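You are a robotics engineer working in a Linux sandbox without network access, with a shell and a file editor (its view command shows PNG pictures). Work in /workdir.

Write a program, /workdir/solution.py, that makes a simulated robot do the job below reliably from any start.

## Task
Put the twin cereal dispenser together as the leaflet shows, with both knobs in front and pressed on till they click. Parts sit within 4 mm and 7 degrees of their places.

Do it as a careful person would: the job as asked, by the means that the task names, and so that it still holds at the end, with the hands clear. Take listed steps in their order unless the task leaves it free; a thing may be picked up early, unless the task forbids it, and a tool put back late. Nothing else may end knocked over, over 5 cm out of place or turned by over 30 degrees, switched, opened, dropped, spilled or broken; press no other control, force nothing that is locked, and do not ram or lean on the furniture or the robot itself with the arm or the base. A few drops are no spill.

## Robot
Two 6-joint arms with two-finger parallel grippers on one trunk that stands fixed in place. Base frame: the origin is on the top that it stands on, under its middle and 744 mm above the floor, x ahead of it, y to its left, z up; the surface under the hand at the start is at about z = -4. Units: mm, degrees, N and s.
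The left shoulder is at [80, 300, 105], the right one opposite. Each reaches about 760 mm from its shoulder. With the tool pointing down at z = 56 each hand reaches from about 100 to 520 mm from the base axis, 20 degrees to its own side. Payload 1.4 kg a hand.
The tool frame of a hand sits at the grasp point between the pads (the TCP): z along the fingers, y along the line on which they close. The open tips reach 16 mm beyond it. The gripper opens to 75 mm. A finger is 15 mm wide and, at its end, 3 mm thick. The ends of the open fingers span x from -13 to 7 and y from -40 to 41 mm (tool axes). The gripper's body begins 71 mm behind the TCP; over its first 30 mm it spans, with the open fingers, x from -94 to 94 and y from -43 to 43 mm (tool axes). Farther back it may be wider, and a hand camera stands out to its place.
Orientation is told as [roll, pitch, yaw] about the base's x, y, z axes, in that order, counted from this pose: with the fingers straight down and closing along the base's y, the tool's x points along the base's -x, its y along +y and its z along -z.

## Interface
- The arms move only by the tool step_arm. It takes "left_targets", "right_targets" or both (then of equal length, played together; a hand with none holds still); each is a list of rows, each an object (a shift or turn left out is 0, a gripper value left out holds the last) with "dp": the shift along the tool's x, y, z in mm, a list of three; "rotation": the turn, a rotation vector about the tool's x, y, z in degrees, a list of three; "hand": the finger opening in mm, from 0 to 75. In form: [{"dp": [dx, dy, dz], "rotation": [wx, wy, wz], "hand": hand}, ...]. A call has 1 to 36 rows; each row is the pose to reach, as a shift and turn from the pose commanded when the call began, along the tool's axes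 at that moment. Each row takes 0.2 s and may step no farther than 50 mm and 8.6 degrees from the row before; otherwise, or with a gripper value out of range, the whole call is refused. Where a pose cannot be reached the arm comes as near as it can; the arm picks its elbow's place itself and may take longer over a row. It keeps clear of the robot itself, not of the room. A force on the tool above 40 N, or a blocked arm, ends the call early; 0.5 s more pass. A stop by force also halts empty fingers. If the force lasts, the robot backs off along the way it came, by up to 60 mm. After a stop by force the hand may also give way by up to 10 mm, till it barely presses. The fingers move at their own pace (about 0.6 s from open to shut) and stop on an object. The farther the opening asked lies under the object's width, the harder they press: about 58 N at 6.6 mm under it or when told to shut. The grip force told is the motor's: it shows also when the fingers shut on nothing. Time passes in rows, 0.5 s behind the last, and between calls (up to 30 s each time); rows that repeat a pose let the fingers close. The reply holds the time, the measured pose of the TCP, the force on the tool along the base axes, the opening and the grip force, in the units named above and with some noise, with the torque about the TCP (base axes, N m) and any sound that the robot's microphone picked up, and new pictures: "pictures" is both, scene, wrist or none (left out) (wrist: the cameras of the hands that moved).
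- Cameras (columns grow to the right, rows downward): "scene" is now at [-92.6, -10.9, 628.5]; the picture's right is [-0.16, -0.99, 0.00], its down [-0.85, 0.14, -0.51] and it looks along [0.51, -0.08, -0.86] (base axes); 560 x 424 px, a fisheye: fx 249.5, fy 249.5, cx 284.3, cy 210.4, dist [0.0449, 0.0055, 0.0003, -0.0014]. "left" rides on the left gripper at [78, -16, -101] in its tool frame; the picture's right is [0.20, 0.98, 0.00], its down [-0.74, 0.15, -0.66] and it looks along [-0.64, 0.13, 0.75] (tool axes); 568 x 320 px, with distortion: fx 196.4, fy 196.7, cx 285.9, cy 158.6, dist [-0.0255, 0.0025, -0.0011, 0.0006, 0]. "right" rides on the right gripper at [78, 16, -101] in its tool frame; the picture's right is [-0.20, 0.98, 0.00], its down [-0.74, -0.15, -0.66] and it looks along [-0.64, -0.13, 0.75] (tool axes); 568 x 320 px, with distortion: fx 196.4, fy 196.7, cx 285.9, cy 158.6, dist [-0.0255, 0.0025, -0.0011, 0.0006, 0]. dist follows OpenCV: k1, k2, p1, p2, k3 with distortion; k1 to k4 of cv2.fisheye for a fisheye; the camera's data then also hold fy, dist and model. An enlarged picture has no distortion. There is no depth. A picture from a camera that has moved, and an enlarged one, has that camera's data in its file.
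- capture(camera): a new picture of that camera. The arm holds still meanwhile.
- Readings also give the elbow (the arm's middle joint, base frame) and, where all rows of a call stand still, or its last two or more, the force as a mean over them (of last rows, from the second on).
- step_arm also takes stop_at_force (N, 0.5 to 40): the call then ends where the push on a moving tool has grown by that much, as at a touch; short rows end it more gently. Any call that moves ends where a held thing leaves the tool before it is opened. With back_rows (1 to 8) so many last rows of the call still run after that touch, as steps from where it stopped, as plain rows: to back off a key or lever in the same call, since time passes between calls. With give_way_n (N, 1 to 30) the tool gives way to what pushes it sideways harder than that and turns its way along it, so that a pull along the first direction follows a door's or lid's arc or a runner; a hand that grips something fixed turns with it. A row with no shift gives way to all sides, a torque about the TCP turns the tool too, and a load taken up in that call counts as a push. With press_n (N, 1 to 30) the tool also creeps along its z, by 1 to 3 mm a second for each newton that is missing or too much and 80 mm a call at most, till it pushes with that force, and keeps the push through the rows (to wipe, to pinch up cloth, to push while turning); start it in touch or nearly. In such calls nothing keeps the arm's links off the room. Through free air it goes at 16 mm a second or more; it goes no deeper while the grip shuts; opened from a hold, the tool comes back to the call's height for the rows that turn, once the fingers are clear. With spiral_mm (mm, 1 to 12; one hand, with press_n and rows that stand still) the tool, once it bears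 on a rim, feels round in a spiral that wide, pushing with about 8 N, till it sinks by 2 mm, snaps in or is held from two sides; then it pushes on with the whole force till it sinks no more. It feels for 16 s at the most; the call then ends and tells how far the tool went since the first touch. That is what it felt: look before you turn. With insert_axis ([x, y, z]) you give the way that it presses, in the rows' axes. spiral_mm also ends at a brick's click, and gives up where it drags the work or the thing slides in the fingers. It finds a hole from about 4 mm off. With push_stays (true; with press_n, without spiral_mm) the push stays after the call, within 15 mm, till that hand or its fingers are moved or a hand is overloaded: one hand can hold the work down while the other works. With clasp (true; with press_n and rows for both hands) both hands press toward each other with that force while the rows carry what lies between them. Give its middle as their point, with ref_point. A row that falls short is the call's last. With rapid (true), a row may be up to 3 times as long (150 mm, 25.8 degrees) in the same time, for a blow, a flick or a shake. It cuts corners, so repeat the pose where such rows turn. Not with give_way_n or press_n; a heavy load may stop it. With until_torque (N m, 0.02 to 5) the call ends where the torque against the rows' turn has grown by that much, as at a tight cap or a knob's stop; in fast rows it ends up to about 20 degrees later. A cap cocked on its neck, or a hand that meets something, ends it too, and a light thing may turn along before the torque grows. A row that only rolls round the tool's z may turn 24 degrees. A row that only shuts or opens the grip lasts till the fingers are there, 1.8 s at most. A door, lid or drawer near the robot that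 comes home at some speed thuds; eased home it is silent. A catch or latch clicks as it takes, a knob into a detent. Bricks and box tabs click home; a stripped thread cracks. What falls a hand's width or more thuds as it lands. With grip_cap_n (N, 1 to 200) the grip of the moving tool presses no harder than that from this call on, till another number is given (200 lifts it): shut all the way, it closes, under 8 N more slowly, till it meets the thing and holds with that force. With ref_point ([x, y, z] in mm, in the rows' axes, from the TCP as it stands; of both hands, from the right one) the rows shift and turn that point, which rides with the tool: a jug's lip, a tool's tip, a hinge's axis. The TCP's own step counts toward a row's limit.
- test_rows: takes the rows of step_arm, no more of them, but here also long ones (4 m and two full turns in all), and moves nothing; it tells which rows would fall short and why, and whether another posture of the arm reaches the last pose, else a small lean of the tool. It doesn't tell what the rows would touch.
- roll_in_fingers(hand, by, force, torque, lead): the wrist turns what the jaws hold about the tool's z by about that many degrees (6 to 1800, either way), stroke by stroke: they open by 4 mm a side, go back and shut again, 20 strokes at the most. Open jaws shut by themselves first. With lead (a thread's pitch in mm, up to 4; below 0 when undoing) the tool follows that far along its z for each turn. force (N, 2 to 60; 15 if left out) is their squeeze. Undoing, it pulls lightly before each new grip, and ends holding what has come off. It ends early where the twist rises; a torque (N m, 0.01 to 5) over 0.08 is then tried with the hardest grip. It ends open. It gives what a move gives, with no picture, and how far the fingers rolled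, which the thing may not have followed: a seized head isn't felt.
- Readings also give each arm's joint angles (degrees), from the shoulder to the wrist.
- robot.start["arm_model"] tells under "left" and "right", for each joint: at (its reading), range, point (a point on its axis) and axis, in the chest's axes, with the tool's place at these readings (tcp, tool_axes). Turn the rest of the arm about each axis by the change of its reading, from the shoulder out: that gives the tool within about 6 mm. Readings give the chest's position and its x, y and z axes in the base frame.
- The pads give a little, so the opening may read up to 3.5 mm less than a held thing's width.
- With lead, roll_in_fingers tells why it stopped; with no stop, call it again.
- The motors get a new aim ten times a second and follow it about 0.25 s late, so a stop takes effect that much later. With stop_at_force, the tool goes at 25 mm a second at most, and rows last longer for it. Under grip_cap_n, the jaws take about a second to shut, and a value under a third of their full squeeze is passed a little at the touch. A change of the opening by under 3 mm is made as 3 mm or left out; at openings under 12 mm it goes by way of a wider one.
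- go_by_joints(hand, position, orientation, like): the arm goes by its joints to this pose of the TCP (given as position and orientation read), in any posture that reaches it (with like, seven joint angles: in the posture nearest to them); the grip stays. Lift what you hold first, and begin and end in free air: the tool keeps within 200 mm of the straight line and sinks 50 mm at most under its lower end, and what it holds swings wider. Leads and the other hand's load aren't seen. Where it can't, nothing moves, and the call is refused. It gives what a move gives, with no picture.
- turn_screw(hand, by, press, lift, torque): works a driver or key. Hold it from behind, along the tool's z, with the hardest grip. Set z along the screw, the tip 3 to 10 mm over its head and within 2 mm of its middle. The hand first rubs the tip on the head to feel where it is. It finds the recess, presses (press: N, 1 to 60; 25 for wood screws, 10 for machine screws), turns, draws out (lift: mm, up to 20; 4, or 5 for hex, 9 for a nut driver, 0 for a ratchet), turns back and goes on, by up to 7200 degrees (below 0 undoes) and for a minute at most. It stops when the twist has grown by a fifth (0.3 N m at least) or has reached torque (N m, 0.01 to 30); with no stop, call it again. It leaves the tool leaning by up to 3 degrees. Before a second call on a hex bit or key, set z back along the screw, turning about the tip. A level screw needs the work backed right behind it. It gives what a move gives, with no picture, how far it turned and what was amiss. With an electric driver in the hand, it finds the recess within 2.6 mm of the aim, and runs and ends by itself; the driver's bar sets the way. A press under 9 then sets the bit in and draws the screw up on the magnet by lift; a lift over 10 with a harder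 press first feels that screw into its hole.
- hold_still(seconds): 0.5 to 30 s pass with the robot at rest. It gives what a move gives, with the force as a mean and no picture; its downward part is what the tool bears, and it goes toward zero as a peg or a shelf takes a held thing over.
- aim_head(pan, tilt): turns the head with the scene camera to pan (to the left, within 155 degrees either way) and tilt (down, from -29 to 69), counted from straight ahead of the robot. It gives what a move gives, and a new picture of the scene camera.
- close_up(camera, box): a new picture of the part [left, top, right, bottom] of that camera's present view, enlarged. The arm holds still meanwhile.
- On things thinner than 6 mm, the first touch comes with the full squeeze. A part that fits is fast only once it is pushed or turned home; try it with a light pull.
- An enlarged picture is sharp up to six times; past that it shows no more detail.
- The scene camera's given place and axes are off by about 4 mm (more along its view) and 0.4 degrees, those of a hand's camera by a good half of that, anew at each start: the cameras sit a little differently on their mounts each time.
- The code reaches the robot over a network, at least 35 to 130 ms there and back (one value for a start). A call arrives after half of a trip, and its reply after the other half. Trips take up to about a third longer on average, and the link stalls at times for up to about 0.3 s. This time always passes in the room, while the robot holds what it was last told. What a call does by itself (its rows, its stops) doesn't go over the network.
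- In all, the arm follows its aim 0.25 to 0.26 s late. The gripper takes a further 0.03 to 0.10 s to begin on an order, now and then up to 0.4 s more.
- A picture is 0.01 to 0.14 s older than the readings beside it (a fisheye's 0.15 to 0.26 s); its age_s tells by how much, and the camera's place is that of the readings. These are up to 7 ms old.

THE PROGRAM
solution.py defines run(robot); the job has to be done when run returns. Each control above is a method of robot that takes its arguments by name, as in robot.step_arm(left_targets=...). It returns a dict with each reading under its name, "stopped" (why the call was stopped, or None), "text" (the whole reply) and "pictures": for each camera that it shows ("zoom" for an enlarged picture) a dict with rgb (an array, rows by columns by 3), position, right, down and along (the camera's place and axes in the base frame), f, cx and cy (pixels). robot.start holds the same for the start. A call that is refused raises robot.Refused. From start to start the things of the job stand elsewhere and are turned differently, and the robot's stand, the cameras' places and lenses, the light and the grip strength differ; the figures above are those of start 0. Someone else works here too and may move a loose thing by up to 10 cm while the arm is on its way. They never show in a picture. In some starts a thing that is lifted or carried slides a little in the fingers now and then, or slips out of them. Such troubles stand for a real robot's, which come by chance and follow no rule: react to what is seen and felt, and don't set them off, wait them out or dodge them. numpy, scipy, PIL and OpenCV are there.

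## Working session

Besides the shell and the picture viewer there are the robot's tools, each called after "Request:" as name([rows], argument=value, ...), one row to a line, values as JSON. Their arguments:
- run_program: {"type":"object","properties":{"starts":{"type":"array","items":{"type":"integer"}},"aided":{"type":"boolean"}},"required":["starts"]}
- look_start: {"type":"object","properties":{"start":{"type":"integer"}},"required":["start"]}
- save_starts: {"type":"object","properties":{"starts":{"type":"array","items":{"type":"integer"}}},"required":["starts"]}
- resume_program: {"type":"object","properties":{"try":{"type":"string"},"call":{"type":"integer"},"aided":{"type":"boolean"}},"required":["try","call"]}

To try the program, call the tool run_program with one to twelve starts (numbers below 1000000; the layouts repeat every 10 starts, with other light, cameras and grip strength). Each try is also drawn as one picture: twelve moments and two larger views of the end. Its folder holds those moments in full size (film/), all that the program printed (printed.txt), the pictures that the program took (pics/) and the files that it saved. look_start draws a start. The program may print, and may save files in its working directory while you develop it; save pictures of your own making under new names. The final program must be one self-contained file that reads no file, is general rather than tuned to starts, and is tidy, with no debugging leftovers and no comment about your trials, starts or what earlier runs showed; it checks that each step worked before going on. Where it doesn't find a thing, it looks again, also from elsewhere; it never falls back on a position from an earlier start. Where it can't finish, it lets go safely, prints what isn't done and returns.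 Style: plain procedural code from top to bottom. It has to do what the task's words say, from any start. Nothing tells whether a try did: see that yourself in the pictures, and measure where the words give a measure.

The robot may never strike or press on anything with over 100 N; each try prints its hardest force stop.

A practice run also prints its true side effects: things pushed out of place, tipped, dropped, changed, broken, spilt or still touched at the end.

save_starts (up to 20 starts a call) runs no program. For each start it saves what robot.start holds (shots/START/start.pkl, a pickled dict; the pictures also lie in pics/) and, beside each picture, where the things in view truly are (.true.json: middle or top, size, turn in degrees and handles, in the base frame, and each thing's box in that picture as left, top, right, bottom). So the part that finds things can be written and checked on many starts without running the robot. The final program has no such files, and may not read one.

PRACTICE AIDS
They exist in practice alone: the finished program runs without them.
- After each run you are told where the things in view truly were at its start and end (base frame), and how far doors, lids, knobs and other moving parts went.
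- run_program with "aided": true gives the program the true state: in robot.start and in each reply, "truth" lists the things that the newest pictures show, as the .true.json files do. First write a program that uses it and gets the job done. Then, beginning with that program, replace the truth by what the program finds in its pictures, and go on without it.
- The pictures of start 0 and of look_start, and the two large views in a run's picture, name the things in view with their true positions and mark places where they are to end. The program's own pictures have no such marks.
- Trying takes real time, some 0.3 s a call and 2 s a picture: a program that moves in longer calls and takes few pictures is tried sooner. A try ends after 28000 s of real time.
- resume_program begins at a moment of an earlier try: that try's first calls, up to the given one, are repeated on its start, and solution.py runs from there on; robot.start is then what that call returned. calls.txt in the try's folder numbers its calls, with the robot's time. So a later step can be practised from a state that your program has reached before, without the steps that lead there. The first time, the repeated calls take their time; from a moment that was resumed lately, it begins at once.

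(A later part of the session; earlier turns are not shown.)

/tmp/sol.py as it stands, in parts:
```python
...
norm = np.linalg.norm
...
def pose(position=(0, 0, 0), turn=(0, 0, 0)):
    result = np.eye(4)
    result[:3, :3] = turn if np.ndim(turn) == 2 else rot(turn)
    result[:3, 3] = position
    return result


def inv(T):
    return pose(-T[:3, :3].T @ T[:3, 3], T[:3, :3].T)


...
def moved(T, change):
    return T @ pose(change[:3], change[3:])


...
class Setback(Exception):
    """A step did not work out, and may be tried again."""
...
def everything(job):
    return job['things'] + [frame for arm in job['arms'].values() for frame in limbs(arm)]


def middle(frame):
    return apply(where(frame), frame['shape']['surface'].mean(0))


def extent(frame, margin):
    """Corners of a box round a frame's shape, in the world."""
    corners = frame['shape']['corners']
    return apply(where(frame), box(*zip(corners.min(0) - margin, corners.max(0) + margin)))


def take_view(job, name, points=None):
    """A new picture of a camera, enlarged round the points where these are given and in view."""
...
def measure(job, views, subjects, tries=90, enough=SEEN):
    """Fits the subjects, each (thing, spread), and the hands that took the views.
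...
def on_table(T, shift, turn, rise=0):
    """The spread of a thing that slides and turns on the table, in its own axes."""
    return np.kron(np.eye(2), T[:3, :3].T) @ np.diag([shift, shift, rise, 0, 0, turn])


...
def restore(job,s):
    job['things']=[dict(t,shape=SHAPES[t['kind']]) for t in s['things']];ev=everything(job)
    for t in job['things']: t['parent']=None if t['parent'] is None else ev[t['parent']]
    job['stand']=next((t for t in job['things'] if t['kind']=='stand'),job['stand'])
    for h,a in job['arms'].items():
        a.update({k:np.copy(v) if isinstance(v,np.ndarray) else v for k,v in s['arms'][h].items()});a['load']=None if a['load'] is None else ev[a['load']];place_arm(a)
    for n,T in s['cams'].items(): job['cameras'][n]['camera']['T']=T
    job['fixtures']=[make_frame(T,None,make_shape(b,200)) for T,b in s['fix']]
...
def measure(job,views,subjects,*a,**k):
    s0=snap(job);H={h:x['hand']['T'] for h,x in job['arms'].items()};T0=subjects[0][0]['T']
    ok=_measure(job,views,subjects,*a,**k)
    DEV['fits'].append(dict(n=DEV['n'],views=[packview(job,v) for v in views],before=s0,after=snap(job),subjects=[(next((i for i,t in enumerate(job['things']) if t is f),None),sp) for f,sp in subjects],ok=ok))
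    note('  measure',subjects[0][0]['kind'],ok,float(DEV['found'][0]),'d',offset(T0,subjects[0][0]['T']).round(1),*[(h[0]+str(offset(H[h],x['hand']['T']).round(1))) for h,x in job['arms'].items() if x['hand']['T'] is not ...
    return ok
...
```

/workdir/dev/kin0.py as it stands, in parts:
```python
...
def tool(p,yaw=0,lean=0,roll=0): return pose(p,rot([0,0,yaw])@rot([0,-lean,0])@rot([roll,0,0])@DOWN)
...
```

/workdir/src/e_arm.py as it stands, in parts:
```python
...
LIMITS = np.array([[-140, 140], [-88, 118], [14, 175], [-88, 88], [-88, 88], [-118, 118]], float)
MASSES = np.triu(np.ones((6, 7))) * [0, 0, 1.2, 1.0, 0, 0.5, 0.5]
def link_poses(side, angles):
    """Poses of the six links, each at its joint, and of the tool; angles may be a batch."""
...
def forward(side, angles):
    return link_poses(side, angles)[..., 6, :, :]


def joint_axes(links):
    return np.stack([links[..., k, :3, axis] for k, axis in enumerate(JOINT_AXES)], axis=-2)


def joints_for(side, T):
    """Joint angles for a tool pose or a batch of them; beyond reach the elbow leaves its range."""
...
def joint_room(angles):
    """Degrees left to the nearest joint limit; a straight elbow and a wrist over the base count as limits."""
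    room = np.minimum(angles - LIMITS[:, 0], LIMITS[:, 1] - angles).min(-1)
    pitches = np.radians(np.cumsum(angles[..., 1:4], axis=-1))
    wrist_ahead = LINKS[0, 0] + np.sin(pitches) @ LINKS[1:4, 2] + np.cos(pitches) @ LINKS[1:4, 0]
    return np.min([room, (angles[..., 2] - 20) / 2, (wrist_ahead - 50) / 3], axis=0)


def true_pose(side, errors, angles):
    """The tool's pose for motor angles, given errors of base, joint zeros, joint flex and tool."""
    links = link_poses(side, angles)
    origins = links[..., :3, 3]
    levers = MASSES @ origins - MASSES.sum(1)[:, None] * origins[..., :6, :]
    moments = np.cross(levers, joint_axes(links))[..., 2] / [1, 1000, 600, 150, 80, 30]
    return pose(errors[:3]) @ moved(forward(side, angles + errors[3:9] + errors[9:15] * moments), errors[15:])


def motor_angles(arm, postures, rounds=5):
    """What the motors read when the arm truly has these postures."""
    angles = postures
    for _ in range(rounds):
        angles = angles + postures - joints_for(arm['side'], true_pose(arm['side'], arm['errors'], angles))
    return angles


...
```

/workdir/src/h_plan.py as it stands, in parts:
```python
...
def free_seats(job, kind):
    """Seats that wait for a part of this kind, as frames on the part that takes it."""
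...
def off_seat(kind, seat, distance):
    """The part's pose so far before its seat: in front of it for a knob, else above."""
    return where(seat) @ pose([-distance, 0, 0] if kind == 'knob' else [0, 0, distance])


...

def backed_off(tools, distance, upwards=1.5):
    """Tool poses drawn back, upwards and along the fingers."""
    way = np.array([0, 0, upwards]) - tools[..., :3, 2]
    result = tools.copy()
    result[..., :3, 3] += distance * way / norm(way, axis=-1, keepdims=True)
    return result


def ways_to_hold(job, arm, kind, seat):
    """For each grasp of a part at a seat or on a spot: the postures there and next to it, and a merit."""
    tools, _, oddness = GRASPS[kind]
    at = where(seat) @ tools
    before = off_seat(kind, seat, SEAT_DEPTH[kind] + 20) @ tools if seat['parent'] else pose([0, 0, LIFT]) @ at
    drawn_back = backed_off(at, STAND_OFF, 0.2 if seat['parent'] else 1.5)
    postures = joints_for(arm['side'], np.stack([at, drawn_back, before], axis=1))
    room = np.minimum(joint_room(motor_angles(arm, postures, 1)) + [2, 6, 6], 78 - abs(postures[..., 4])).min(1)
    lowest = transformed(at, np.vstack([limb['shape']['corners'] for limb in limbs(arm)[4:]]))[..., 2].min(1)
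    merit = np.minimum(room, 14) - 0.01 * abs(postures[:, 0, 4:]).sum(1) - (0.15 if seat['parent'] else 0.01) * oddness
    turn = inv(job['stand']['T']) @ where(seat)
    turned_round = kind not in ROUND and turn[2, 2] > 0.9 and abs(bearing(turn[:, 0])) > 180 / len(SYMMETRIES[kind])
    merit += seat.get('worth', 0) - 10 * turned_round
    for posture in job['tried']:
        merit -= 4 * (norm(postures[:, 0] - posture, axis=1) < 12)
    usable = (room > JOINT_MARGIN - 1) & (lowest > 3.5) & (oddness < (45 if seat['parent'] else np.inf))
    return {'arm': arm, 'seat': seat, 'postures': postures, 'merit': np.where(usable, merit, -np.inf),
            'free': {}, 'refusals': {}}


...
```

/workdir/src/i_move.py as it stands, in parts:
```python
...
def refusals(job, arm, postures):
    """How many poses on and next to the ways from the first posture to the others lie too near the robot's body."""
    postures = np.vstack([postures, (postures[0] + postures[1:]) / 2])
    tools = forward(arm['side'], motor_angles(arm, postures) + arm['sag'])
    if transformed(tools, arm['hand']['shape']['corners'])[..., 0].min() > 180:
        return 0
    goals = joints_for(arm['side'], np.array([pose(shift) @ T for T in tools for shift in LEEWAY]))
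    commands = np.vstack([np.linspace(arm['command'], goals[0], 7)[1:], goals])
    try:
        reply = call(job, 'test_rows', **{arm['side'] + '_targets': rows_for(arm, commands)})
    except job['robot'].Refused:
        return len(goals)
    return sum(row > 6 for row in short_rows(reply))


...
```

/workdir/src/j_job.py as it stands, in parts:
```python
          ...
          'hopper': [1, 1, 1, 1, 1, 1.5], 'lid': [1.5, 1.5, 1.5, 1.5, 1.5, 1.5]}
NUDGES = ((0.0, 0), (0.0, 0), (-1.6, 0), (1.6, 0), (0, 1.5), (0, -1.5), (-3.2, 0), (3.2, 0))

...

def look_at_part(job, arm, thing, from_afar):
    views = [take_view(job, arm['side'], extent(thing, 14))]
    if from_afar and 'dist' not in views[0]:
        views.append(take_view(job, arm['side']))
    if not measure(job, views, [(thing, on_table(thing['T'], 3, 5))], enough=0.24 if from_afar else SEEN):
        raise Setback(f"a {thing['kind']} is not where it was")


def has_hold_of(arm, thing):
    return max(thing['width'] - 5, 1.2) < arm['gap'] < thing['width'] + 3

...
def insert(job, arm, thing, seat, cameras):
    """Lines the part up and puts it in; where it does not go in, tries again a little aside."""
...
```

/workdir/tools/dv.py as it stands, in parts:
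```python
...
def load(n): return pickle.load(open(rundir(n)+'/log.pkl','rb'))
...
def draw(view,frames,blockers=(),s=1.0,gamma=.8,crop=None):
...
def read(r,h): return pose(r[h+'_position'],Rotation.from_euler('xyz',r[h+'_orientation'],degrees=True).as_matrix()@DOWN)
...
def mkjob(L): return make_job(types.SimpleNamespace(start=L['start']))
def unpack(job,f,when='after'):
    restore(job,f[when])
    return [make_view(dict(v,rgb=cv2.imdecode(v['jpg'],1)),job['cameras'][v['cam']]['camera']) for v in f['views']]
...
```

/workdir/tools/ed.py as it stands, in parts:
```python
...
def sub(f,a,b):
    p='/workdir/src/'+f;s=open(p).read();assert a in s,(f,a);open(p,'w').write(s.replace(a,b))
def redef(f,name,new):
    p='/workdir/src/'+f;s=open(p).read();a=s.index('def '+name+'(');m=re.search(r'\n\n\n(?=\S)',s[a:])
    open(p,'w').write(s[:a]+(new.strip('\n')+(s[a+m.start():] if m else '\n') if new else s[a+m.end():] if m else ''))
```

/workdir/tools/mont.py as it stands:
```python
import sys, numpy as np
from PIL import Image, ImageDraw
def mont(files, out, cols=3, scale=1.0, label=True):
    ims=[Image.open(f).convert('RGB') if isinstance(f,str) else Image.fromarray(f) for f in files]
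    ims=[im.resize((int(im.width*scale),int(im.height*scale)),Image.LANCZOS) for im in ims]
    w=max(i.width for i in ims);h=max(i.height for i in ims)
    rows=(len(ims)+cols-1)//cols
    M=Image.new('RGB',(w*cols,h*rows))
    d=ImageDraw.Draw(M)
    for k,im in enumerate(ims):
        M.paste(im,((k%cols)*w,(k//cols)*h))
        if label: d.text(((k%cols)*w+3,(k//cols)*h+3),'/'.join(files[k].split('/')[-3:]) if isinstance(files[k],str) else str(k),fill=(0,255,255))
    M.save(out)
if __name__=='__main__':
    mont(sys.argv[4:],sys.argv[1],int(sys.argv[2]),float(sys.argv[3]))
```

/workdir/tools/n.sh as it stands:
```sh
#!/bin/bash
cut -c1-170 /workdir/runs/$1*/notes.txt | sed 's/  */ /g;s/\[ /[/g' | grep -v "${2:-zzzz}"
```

```bash
cd /workdir && cat > /tmp/q.py <<'E'
exec(open('/workdir/tools/dv.py').read())
ims=[]
for run,ns in (((23,205),(350,355)),((24,217),(274,279,310)),((23,207),(274,))):
    L=load(run);job=mkjob(L)
    for n in ns:
        f=[f for f in L['fits'] if f['n']==n][-1]
        for v in unpack(job,f,'before' if n in(310,) or run[1]==207 else 'after'): im=draw(v,job['things'],everything(job),gamma=.6);ims.append(cv2.resize(im,None,fx=340/im.shape[1],fy=340/im.shape[1],interpolation=cv2.INTER_AREA))
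    for e in L['log']:
        if ns[0]<e[0]<ns[0]+5 and e[1]=='step_arm': s=list(e[2])[0][:-8];print(e[0],e[3][s+'_position'],e[3][s+'_wrist_force'],e[3][s+'_finger_gap'])
mont(ims,'v/b.png',3)
E
python3 /tmp/q.py; tools/n.sh 024_start217 'camfit' | awk '$1>280 && $1<322' | grep -v 'best_fit wheel 0.[012]' | cut -c1-120
```

```text
351 [216.4, 320.9, 40.0] [-0.2, -1.7, -0.4] 42.1
352 [211.2, 317.3, 31.4] [-0.6, -1.9, 1.2] 42.1
353 [211.6, 317.8, 31.3] [-0.4, -2.7, 1.6] 42.1
354 [213.3, 318.0, 31.2] [-0.2, -1.7, 1.0] 42.1
275 [229.8, -196.1, 25.9] [-0.9, 0.3, -0.6] 42.1
276 [226.3, -192.9, 22.5] [-0.8, 1.6, 0.6] 42.1
277 [225.8, -194.2, 23.0] [-0.7, 0.9, 1.5] 42.1
278 [228.6, -193.7, 22.7] [-0.7, 1.9, 1.2] 42.1
275 [235.3, -187.8, 14.5] [-0.8, 3.3, 2.5] 41.9
276 [236.0, -190.7, 14.5] [-0.8, 1.8, 2.9] 41.9
277 [235.5, -190.4, 14.6] [-1.0, 1.5, 2.4] 41.9
278 [235.3, -190.7, 14.6] [-0.3, 2.0, 2.3] 41.9
281 356s SETBACK a wheel is not where it was
282 358s CHECKPOINT wheel
285 371s best_fit wheel 0.61 [335. 344. 20.] -8 [0. 0. 1.]
286 371s best_fit hopper 0.67 [455. 268. 0.] 77 [0. 0. 1.]
287 371s best_fit hopper 0.76 [438. -178. 0.] 71 [0. 0. 1.]
288 371s best_fit lid 0.57 [485. 453. 0.] 69 [0. 0. 1.]
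289 371s best_fit lid 0.67 [401. -362. 0.] 58 [0. 0. 1.]
290 371s best_fit knob 0.54 [377. 423. 17.] -2 [0. 0. 1.]
291 371s best_fit knob 0.51 [231. -310. 17.] -36 [0. 0. 1.]
292 371s best_fit stand 0.49 [390. 58. 0.] -14 [0. 0. 1.]
296 371s best_fit wheel 0.59 [231. -233. 20.] 5 [0. 0. 1.]
302 371s plan wheel left 6.22 27.50 [231. -233.] [366. -2. 140.]
306 387s measure wheel True 0.64 d [-0.5 -0. -0.1 0. 0.1 -0. ] l[-2.4 0.7 1. -0.1 -0.2 -0.1]
307 390s glide 1 [1.4 -0.37 1.46] sag [-0.01 0.04 0.09 0.07 0.08 -0.01]
308 390s measure wheel True 0.74 d [0.6 -0. -0.1 0. 0.1 -0.1] l[1.9 -0.7 -0.4 0.1 0.2 0.1]
309 393s glide 1 [-0.5 0.53 -0.63] sag [0.09 0.07 -0.03 0.04 0.32 0.21]
310 393s measure wheel True 0.64 d [1.6 -5.9 -10.2 0. 1.2 -0.7] l[-0.2 0.3 -0.5 0. -0. -0.1]
311 395s glide 1 [0.93 0.56 0.23] sag [-0.12 0.11 -0.13 0.17 -0.05 0.23]
312 395s measure wheel True 0.66 d [0.7 0.1 0.1 0. 0.3 -0.2] l[-0.2 -0.3 0.2 0. 0. 0.1]
313 396s gap 0 24.50
315 399s measure wheel True 0.72 d [-0.8 0.3 -0.1 0.4 0.7 0.2] l[-1.8 1.1 1.1 -0.2 -0.1 -0. ]
318 418s watching True [16. -32. 136. 26. -42. -28.]
321 418s measure wheel True 0.62 d [-0.1 -0.2 0.2 -0.1 -0.4 -0.3] l[2.3 -1.7 -4.1 -0.1 -0.2 0.1] r[-1.7 1.2 -1.9 -0.1 0.
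```

View /workdir/v/b.png

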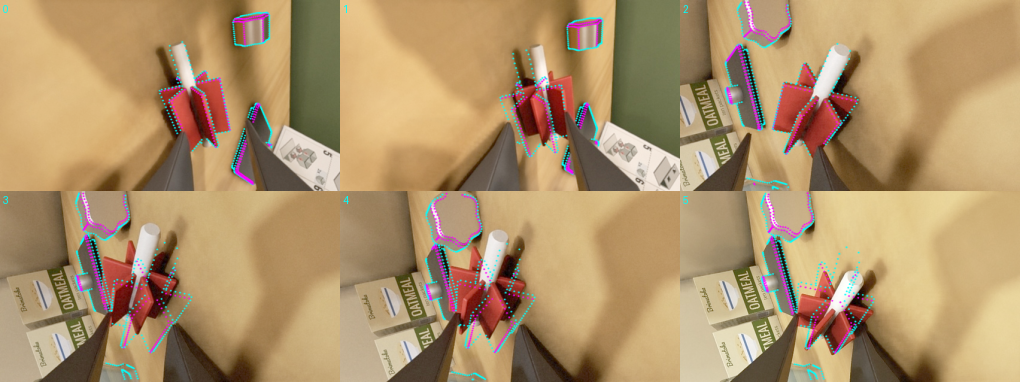

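```bash
cd /workdir && cp -r src /tmp/src_024 && cat > /tmp/e.py <<'E'
import sys;sys.path.insert(0,'tools')
from ed import *
redef('h_plan.py','backed_off','''def backed_off(tools, distance, upwards=1.5):
    """Tool poses drawn back along the fingers and upwards, but not along the line on which they close."""
    way = np.array([0, 0, upwards]) - tools[..., :3, 2] - upwards * tools[..., 2:3, 1] * tools[..., :3, 1]
    result = tools.copy()
    result[..., :3, 3] += distance * way / norm(way, axis=-1, keepdims=True)
    return result
''')
redef('e_arm.py','true_pose','''def joint_errors(side, errors, angles):
    """How far the joints truly are from these motor angles, through their zeros and the weight on them."""
    links = link_poses(side, angles)
    origins = links[..., :3, 3]
    levers = MASSES @ origins - MASSES.sum(1)[:, None] * origins[..., :6, :]
    moments = np.cross(levers, joint_axes(links))[..., 2] / [1, 1000, 600, 150, 80, 30]
    return errors[3:9] + errors[9:15] * moments


def true_pose(side, errors, angles):
    """The tool's pose for motor angles, given errors of base, joint zeros, joint flex and tool."""
    return pose(errors[:3]) @ moved(forward(side, angles + joint_errors(side, errors, angles)), errors[15:])
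''')
redef('e_arm.py','motor_angles','''def motor_angles(arm, postures):
    """What the motors read when the arm truly has these postures."""
    side, errors = arm['side'], arm['errors']
    joints = joints_for(side, pose(-errors[:3]) @ forward(side, postures) @ inv(pose(errors[15:18], errors[18:])))
    return joints - joint_errors(side, errors, joints - joint_errors(side, errors, joints))
''')
sub('e_arm.py',"(angles[..., 2] - 20) / 2","(angles[..., 2] - 22) / 3")
sub('h_plan.py',"motor_angles(arm, postures, 1)","motor_angles(arm, postures)")
sub('i_move.py',"motor_angles(arm, postures, 1)","motor_angles(arm, postures)")
redef('j_job.py','look_at_part','''def look_at_part(job, arm, thing, from_afar):
    """Measures a loose part from the hand; a poor fit will do only once the head has found it there twice."""
    views = [take_view(job, arm['side'], extent(thing, 14))]
    if from_afar and 'dist' not in views[0]:
        views.append(take_view(job, arm['side']))
    confirmed = any(norm(middle(thing) - point) < 6 for point in job['doubtful'])
    enough = (0.7 if confirmed else 1) * WELL_SEEN[thing['kind']]
    if not measure(job, views, [(thing, on_table(thing['T'], 3, 5))], enough=enough):
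        raise Setback(f"a {thing['kind']} is not where it was")
''')
sub('j_job.py',"NUDGES = (","WELL_SEEN = {'chute': 0.38, 'wheel': 0.45, 'knob': 0.33, 'hopper': 0.45, 'lid': 0.47}\nNUDGES = (")
E
python3 /tmp/e.py; cat > /tmp/q.py <<'E'
exec(open('/workdir/tools/dv.py').read())
L=load((24,215));job=mkjob(L)
f=[f for f in L['fits'] if f['n']==733][-1];restore(job,f['after']);arm=job['arms']['right'];print(arm['errors'])
P=np.random.default_rng(0).uniform(*LIMITS.T,(20000,6));P=P[joint_room(P)>0];A=motor_angles(arm,P)
e=norm((true_pose('right',arm['errors'],A)-forward('right',P))[:,:3,3],axis=1);d=abs(A-P).max(1)
print(len(P),np.percentile(e,[50,90,99,100]),np.percentile(d,[50,90,99,100]));k=np.argsort(-d);pit=P[:,1:4].sum(1)
ok=(pit>20)&(abs(P[:,4])<78);print(np.percentile(d[ok],[50,90,99,100]));print(np.c_[P,A][ok][np.argsort(-d[ok])[:4]].round())
th=arm['load'];seat=free_seats(job,'hopper')[0];g=joints_for('right',off_seat('hopper',seat,30)@inv(th['T']));print(g,motor_angles(arm,g))
E
python3 /tmp/q.py | sed 's/\.00//g;s/  */ /g'; python3 dev/t_plan.py
```

```text
[-8.98 -0.52 3.35 -1.19 -0.02 -0.76 -0.69 -0.10 2.25 0 0.30 0.11 0.43 -0.19 -0 1.67 1.21 -0.88 0.08 0.06 -0.01]
13861 [ 0 0 3.58 21.41] [ 3.79 11.34 359.59 386.71]
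[ 3.53 7.92 17.31 59.13]
[[ 115 88 148 -10 76 -9 107 97 158 -69 80 -55]
 [ 121 108 123 5 75 104 112 110 134 -45 81 63]
 [ -53 81 174 -84 77 -91 -47 67 169 -41 77 -69]
 [ 99 76 174 -82 74 61 93 95 175 -123 71 35]]
[ 42.24 36.56 13.76 86.50 21.05 20.53] [ 42.29 37.18 14.44 85.67 20.27 17.37]
0 C l25/12 l10/6>l25/13 W l25/13 l27/12 K l45/12 l45/12 H l45/13 l57/10 L l47/12 r60/8 3s
1 C l14/5 l25/12 W l45/5 l32/11 K l45/11 r45/12 H l45/13 r52/11 L l21/12 r60/8 0s
2 C l25/13 l12/8>l25/13 W l25/13 l29/11 K l45/12 r-10/4>r45/11 H l45/13 r57/10 L l50/11 r60/11 11s
3 C l25/13 l10/8>l25/13 W l32/9 r40/10 K l45/13 r45/12 H l45/13 r55/11 L l21/12 r51/7>l25/11 4s
4 C l22/13 r27/12 W l27/12 r35/11 K l45/11 r-14/6>r45/12 H l45/13 r50/12 L l23/11 r60/9 7s
5 C r47/6>l25/12 l29/11 W r2/6>l25/13 r37/11 K l45/11 r22/9 H l47/12 r52/12 L l21/12 r53/5>l25/10 7s
6 C l25/13 r32/11 W l25/13 l29/12 K l45/12 r-27/6>l45/13 H l45/13 l50/8 L l47/12 r60/6 7s
7 C l-14/7>l25/13 r35/11 W l25/13 l27/10 K l45/12 r35/7 H l45/13 l50/8 L l47/12 r60/9 2s
8 C l32/12 r25/7>l25/13 W l37/7 l27/5 K l45/13 r10/7>r45/12 H l45/13 r59/10 L l21/12 r38/7>r58/11 12s
9 C l-5/0>l5/8>l25/13 l-12/7>l25/13 W l20/12 l25/12 K l45/12 r35/8>r45/12 H l45/13 l52/11 L l47/9 l21/13 20s
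```

```bash
cd /workdir && ls && ls src tools dev | head -100 && cat tools/mk.sh tools/final.py && wc -l src/*
```

```text
dev
pics
runs
shots
solution.py
src
start0
tools
v
dev:
armfit.py
armfit2.py
armfit3.py
body.pkl
bodyF.pkl
bundle.py
cands.pkl
cands2.pkl
cue.py
exp1.py
exp2.py
exp3.py
exp4.py
exphead.py
final.py
finger.py
hop.py
kin0.py
knobfits.pkl
knobviews.py
kp.py
m0.py
m1.py
m2.py
m3.py
m4.py
m5.py
m_gap.py
models.py
shapefit.py
t1.py
t10.py
t11.py
t12.py
t13.py
t14.py
t15.py
t16.py
t17.py
t18.py
t19.py
t2.py
t20.py
t21.py
t3.py
t4.py
t5.py
t6.py
t7.py
t8.py
t9.py
t_find.py
t_plan.py
views.pkl
wrap.py

src:
a_geom.py
b_shapes.py
c_parts.py
d_fit.py
e_arm.py
f_robot.py
g_find.py
h_plan.py
i_move.py
j_job.py

tools:
dv.py
ed.py
final.py
ld.py
mk.sh
mont.py
n.sh
#!/bin/bash
# mk.sh main.py [rundir call]
cd /workdir; cat src/*.py > /tmp/sol.py
grep -q '^def run(' /tmp/sol.py && echo "final_run=run" >> /tmp/sol.py
cat dev/wrap.py >> /tmp/sol.py
if [ -n "$2" ]; then python3 -c "
import pickle,base64
L=pickle.load(open('runs/$2/log.pkl','rb'))
print('STATE,CAMS=pickle.loads(base64.b64decode(%r))'%base64.b64encode(pickle.dumps((L['ck'][$3],{n:dict(p,rgb=None,size=p['rgb'].shape[:2]) for n,p in L['start']['pictures'].items()}))))" >> /tmp/sol.py; fi
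cat $1 >> /tmp/sol.py; python3 -c "exec(open('/tmp/sol.py').read())" && cp /tmp/sol.py solution.py
import glob,re
s='\n\n\n'.join(open(f).read().strip('\n') for f in sorted(glob.glob('/workdir/src/*.py')))+'\n'
s=''.join(l for l in s.splitlines(True) if not re.match(r'\s*(note|checkpoint|vs_truth)\(',l))
exec(compile(s,'solution.py','exec'),{})
open('/workdir/dev/final.py','w').write(s)
   64 src/a_geom.py
   72 src/b_shapes.py
   68 src/c_parts.py
  184 src/d_fit.py
  103 src/e_arm.py
  142 src/f_robot.py
  210 src/g_find.py
  254 src/h_plan.py
  172 src/i_move.py
  422 src/j_job.py
 1691 total
```

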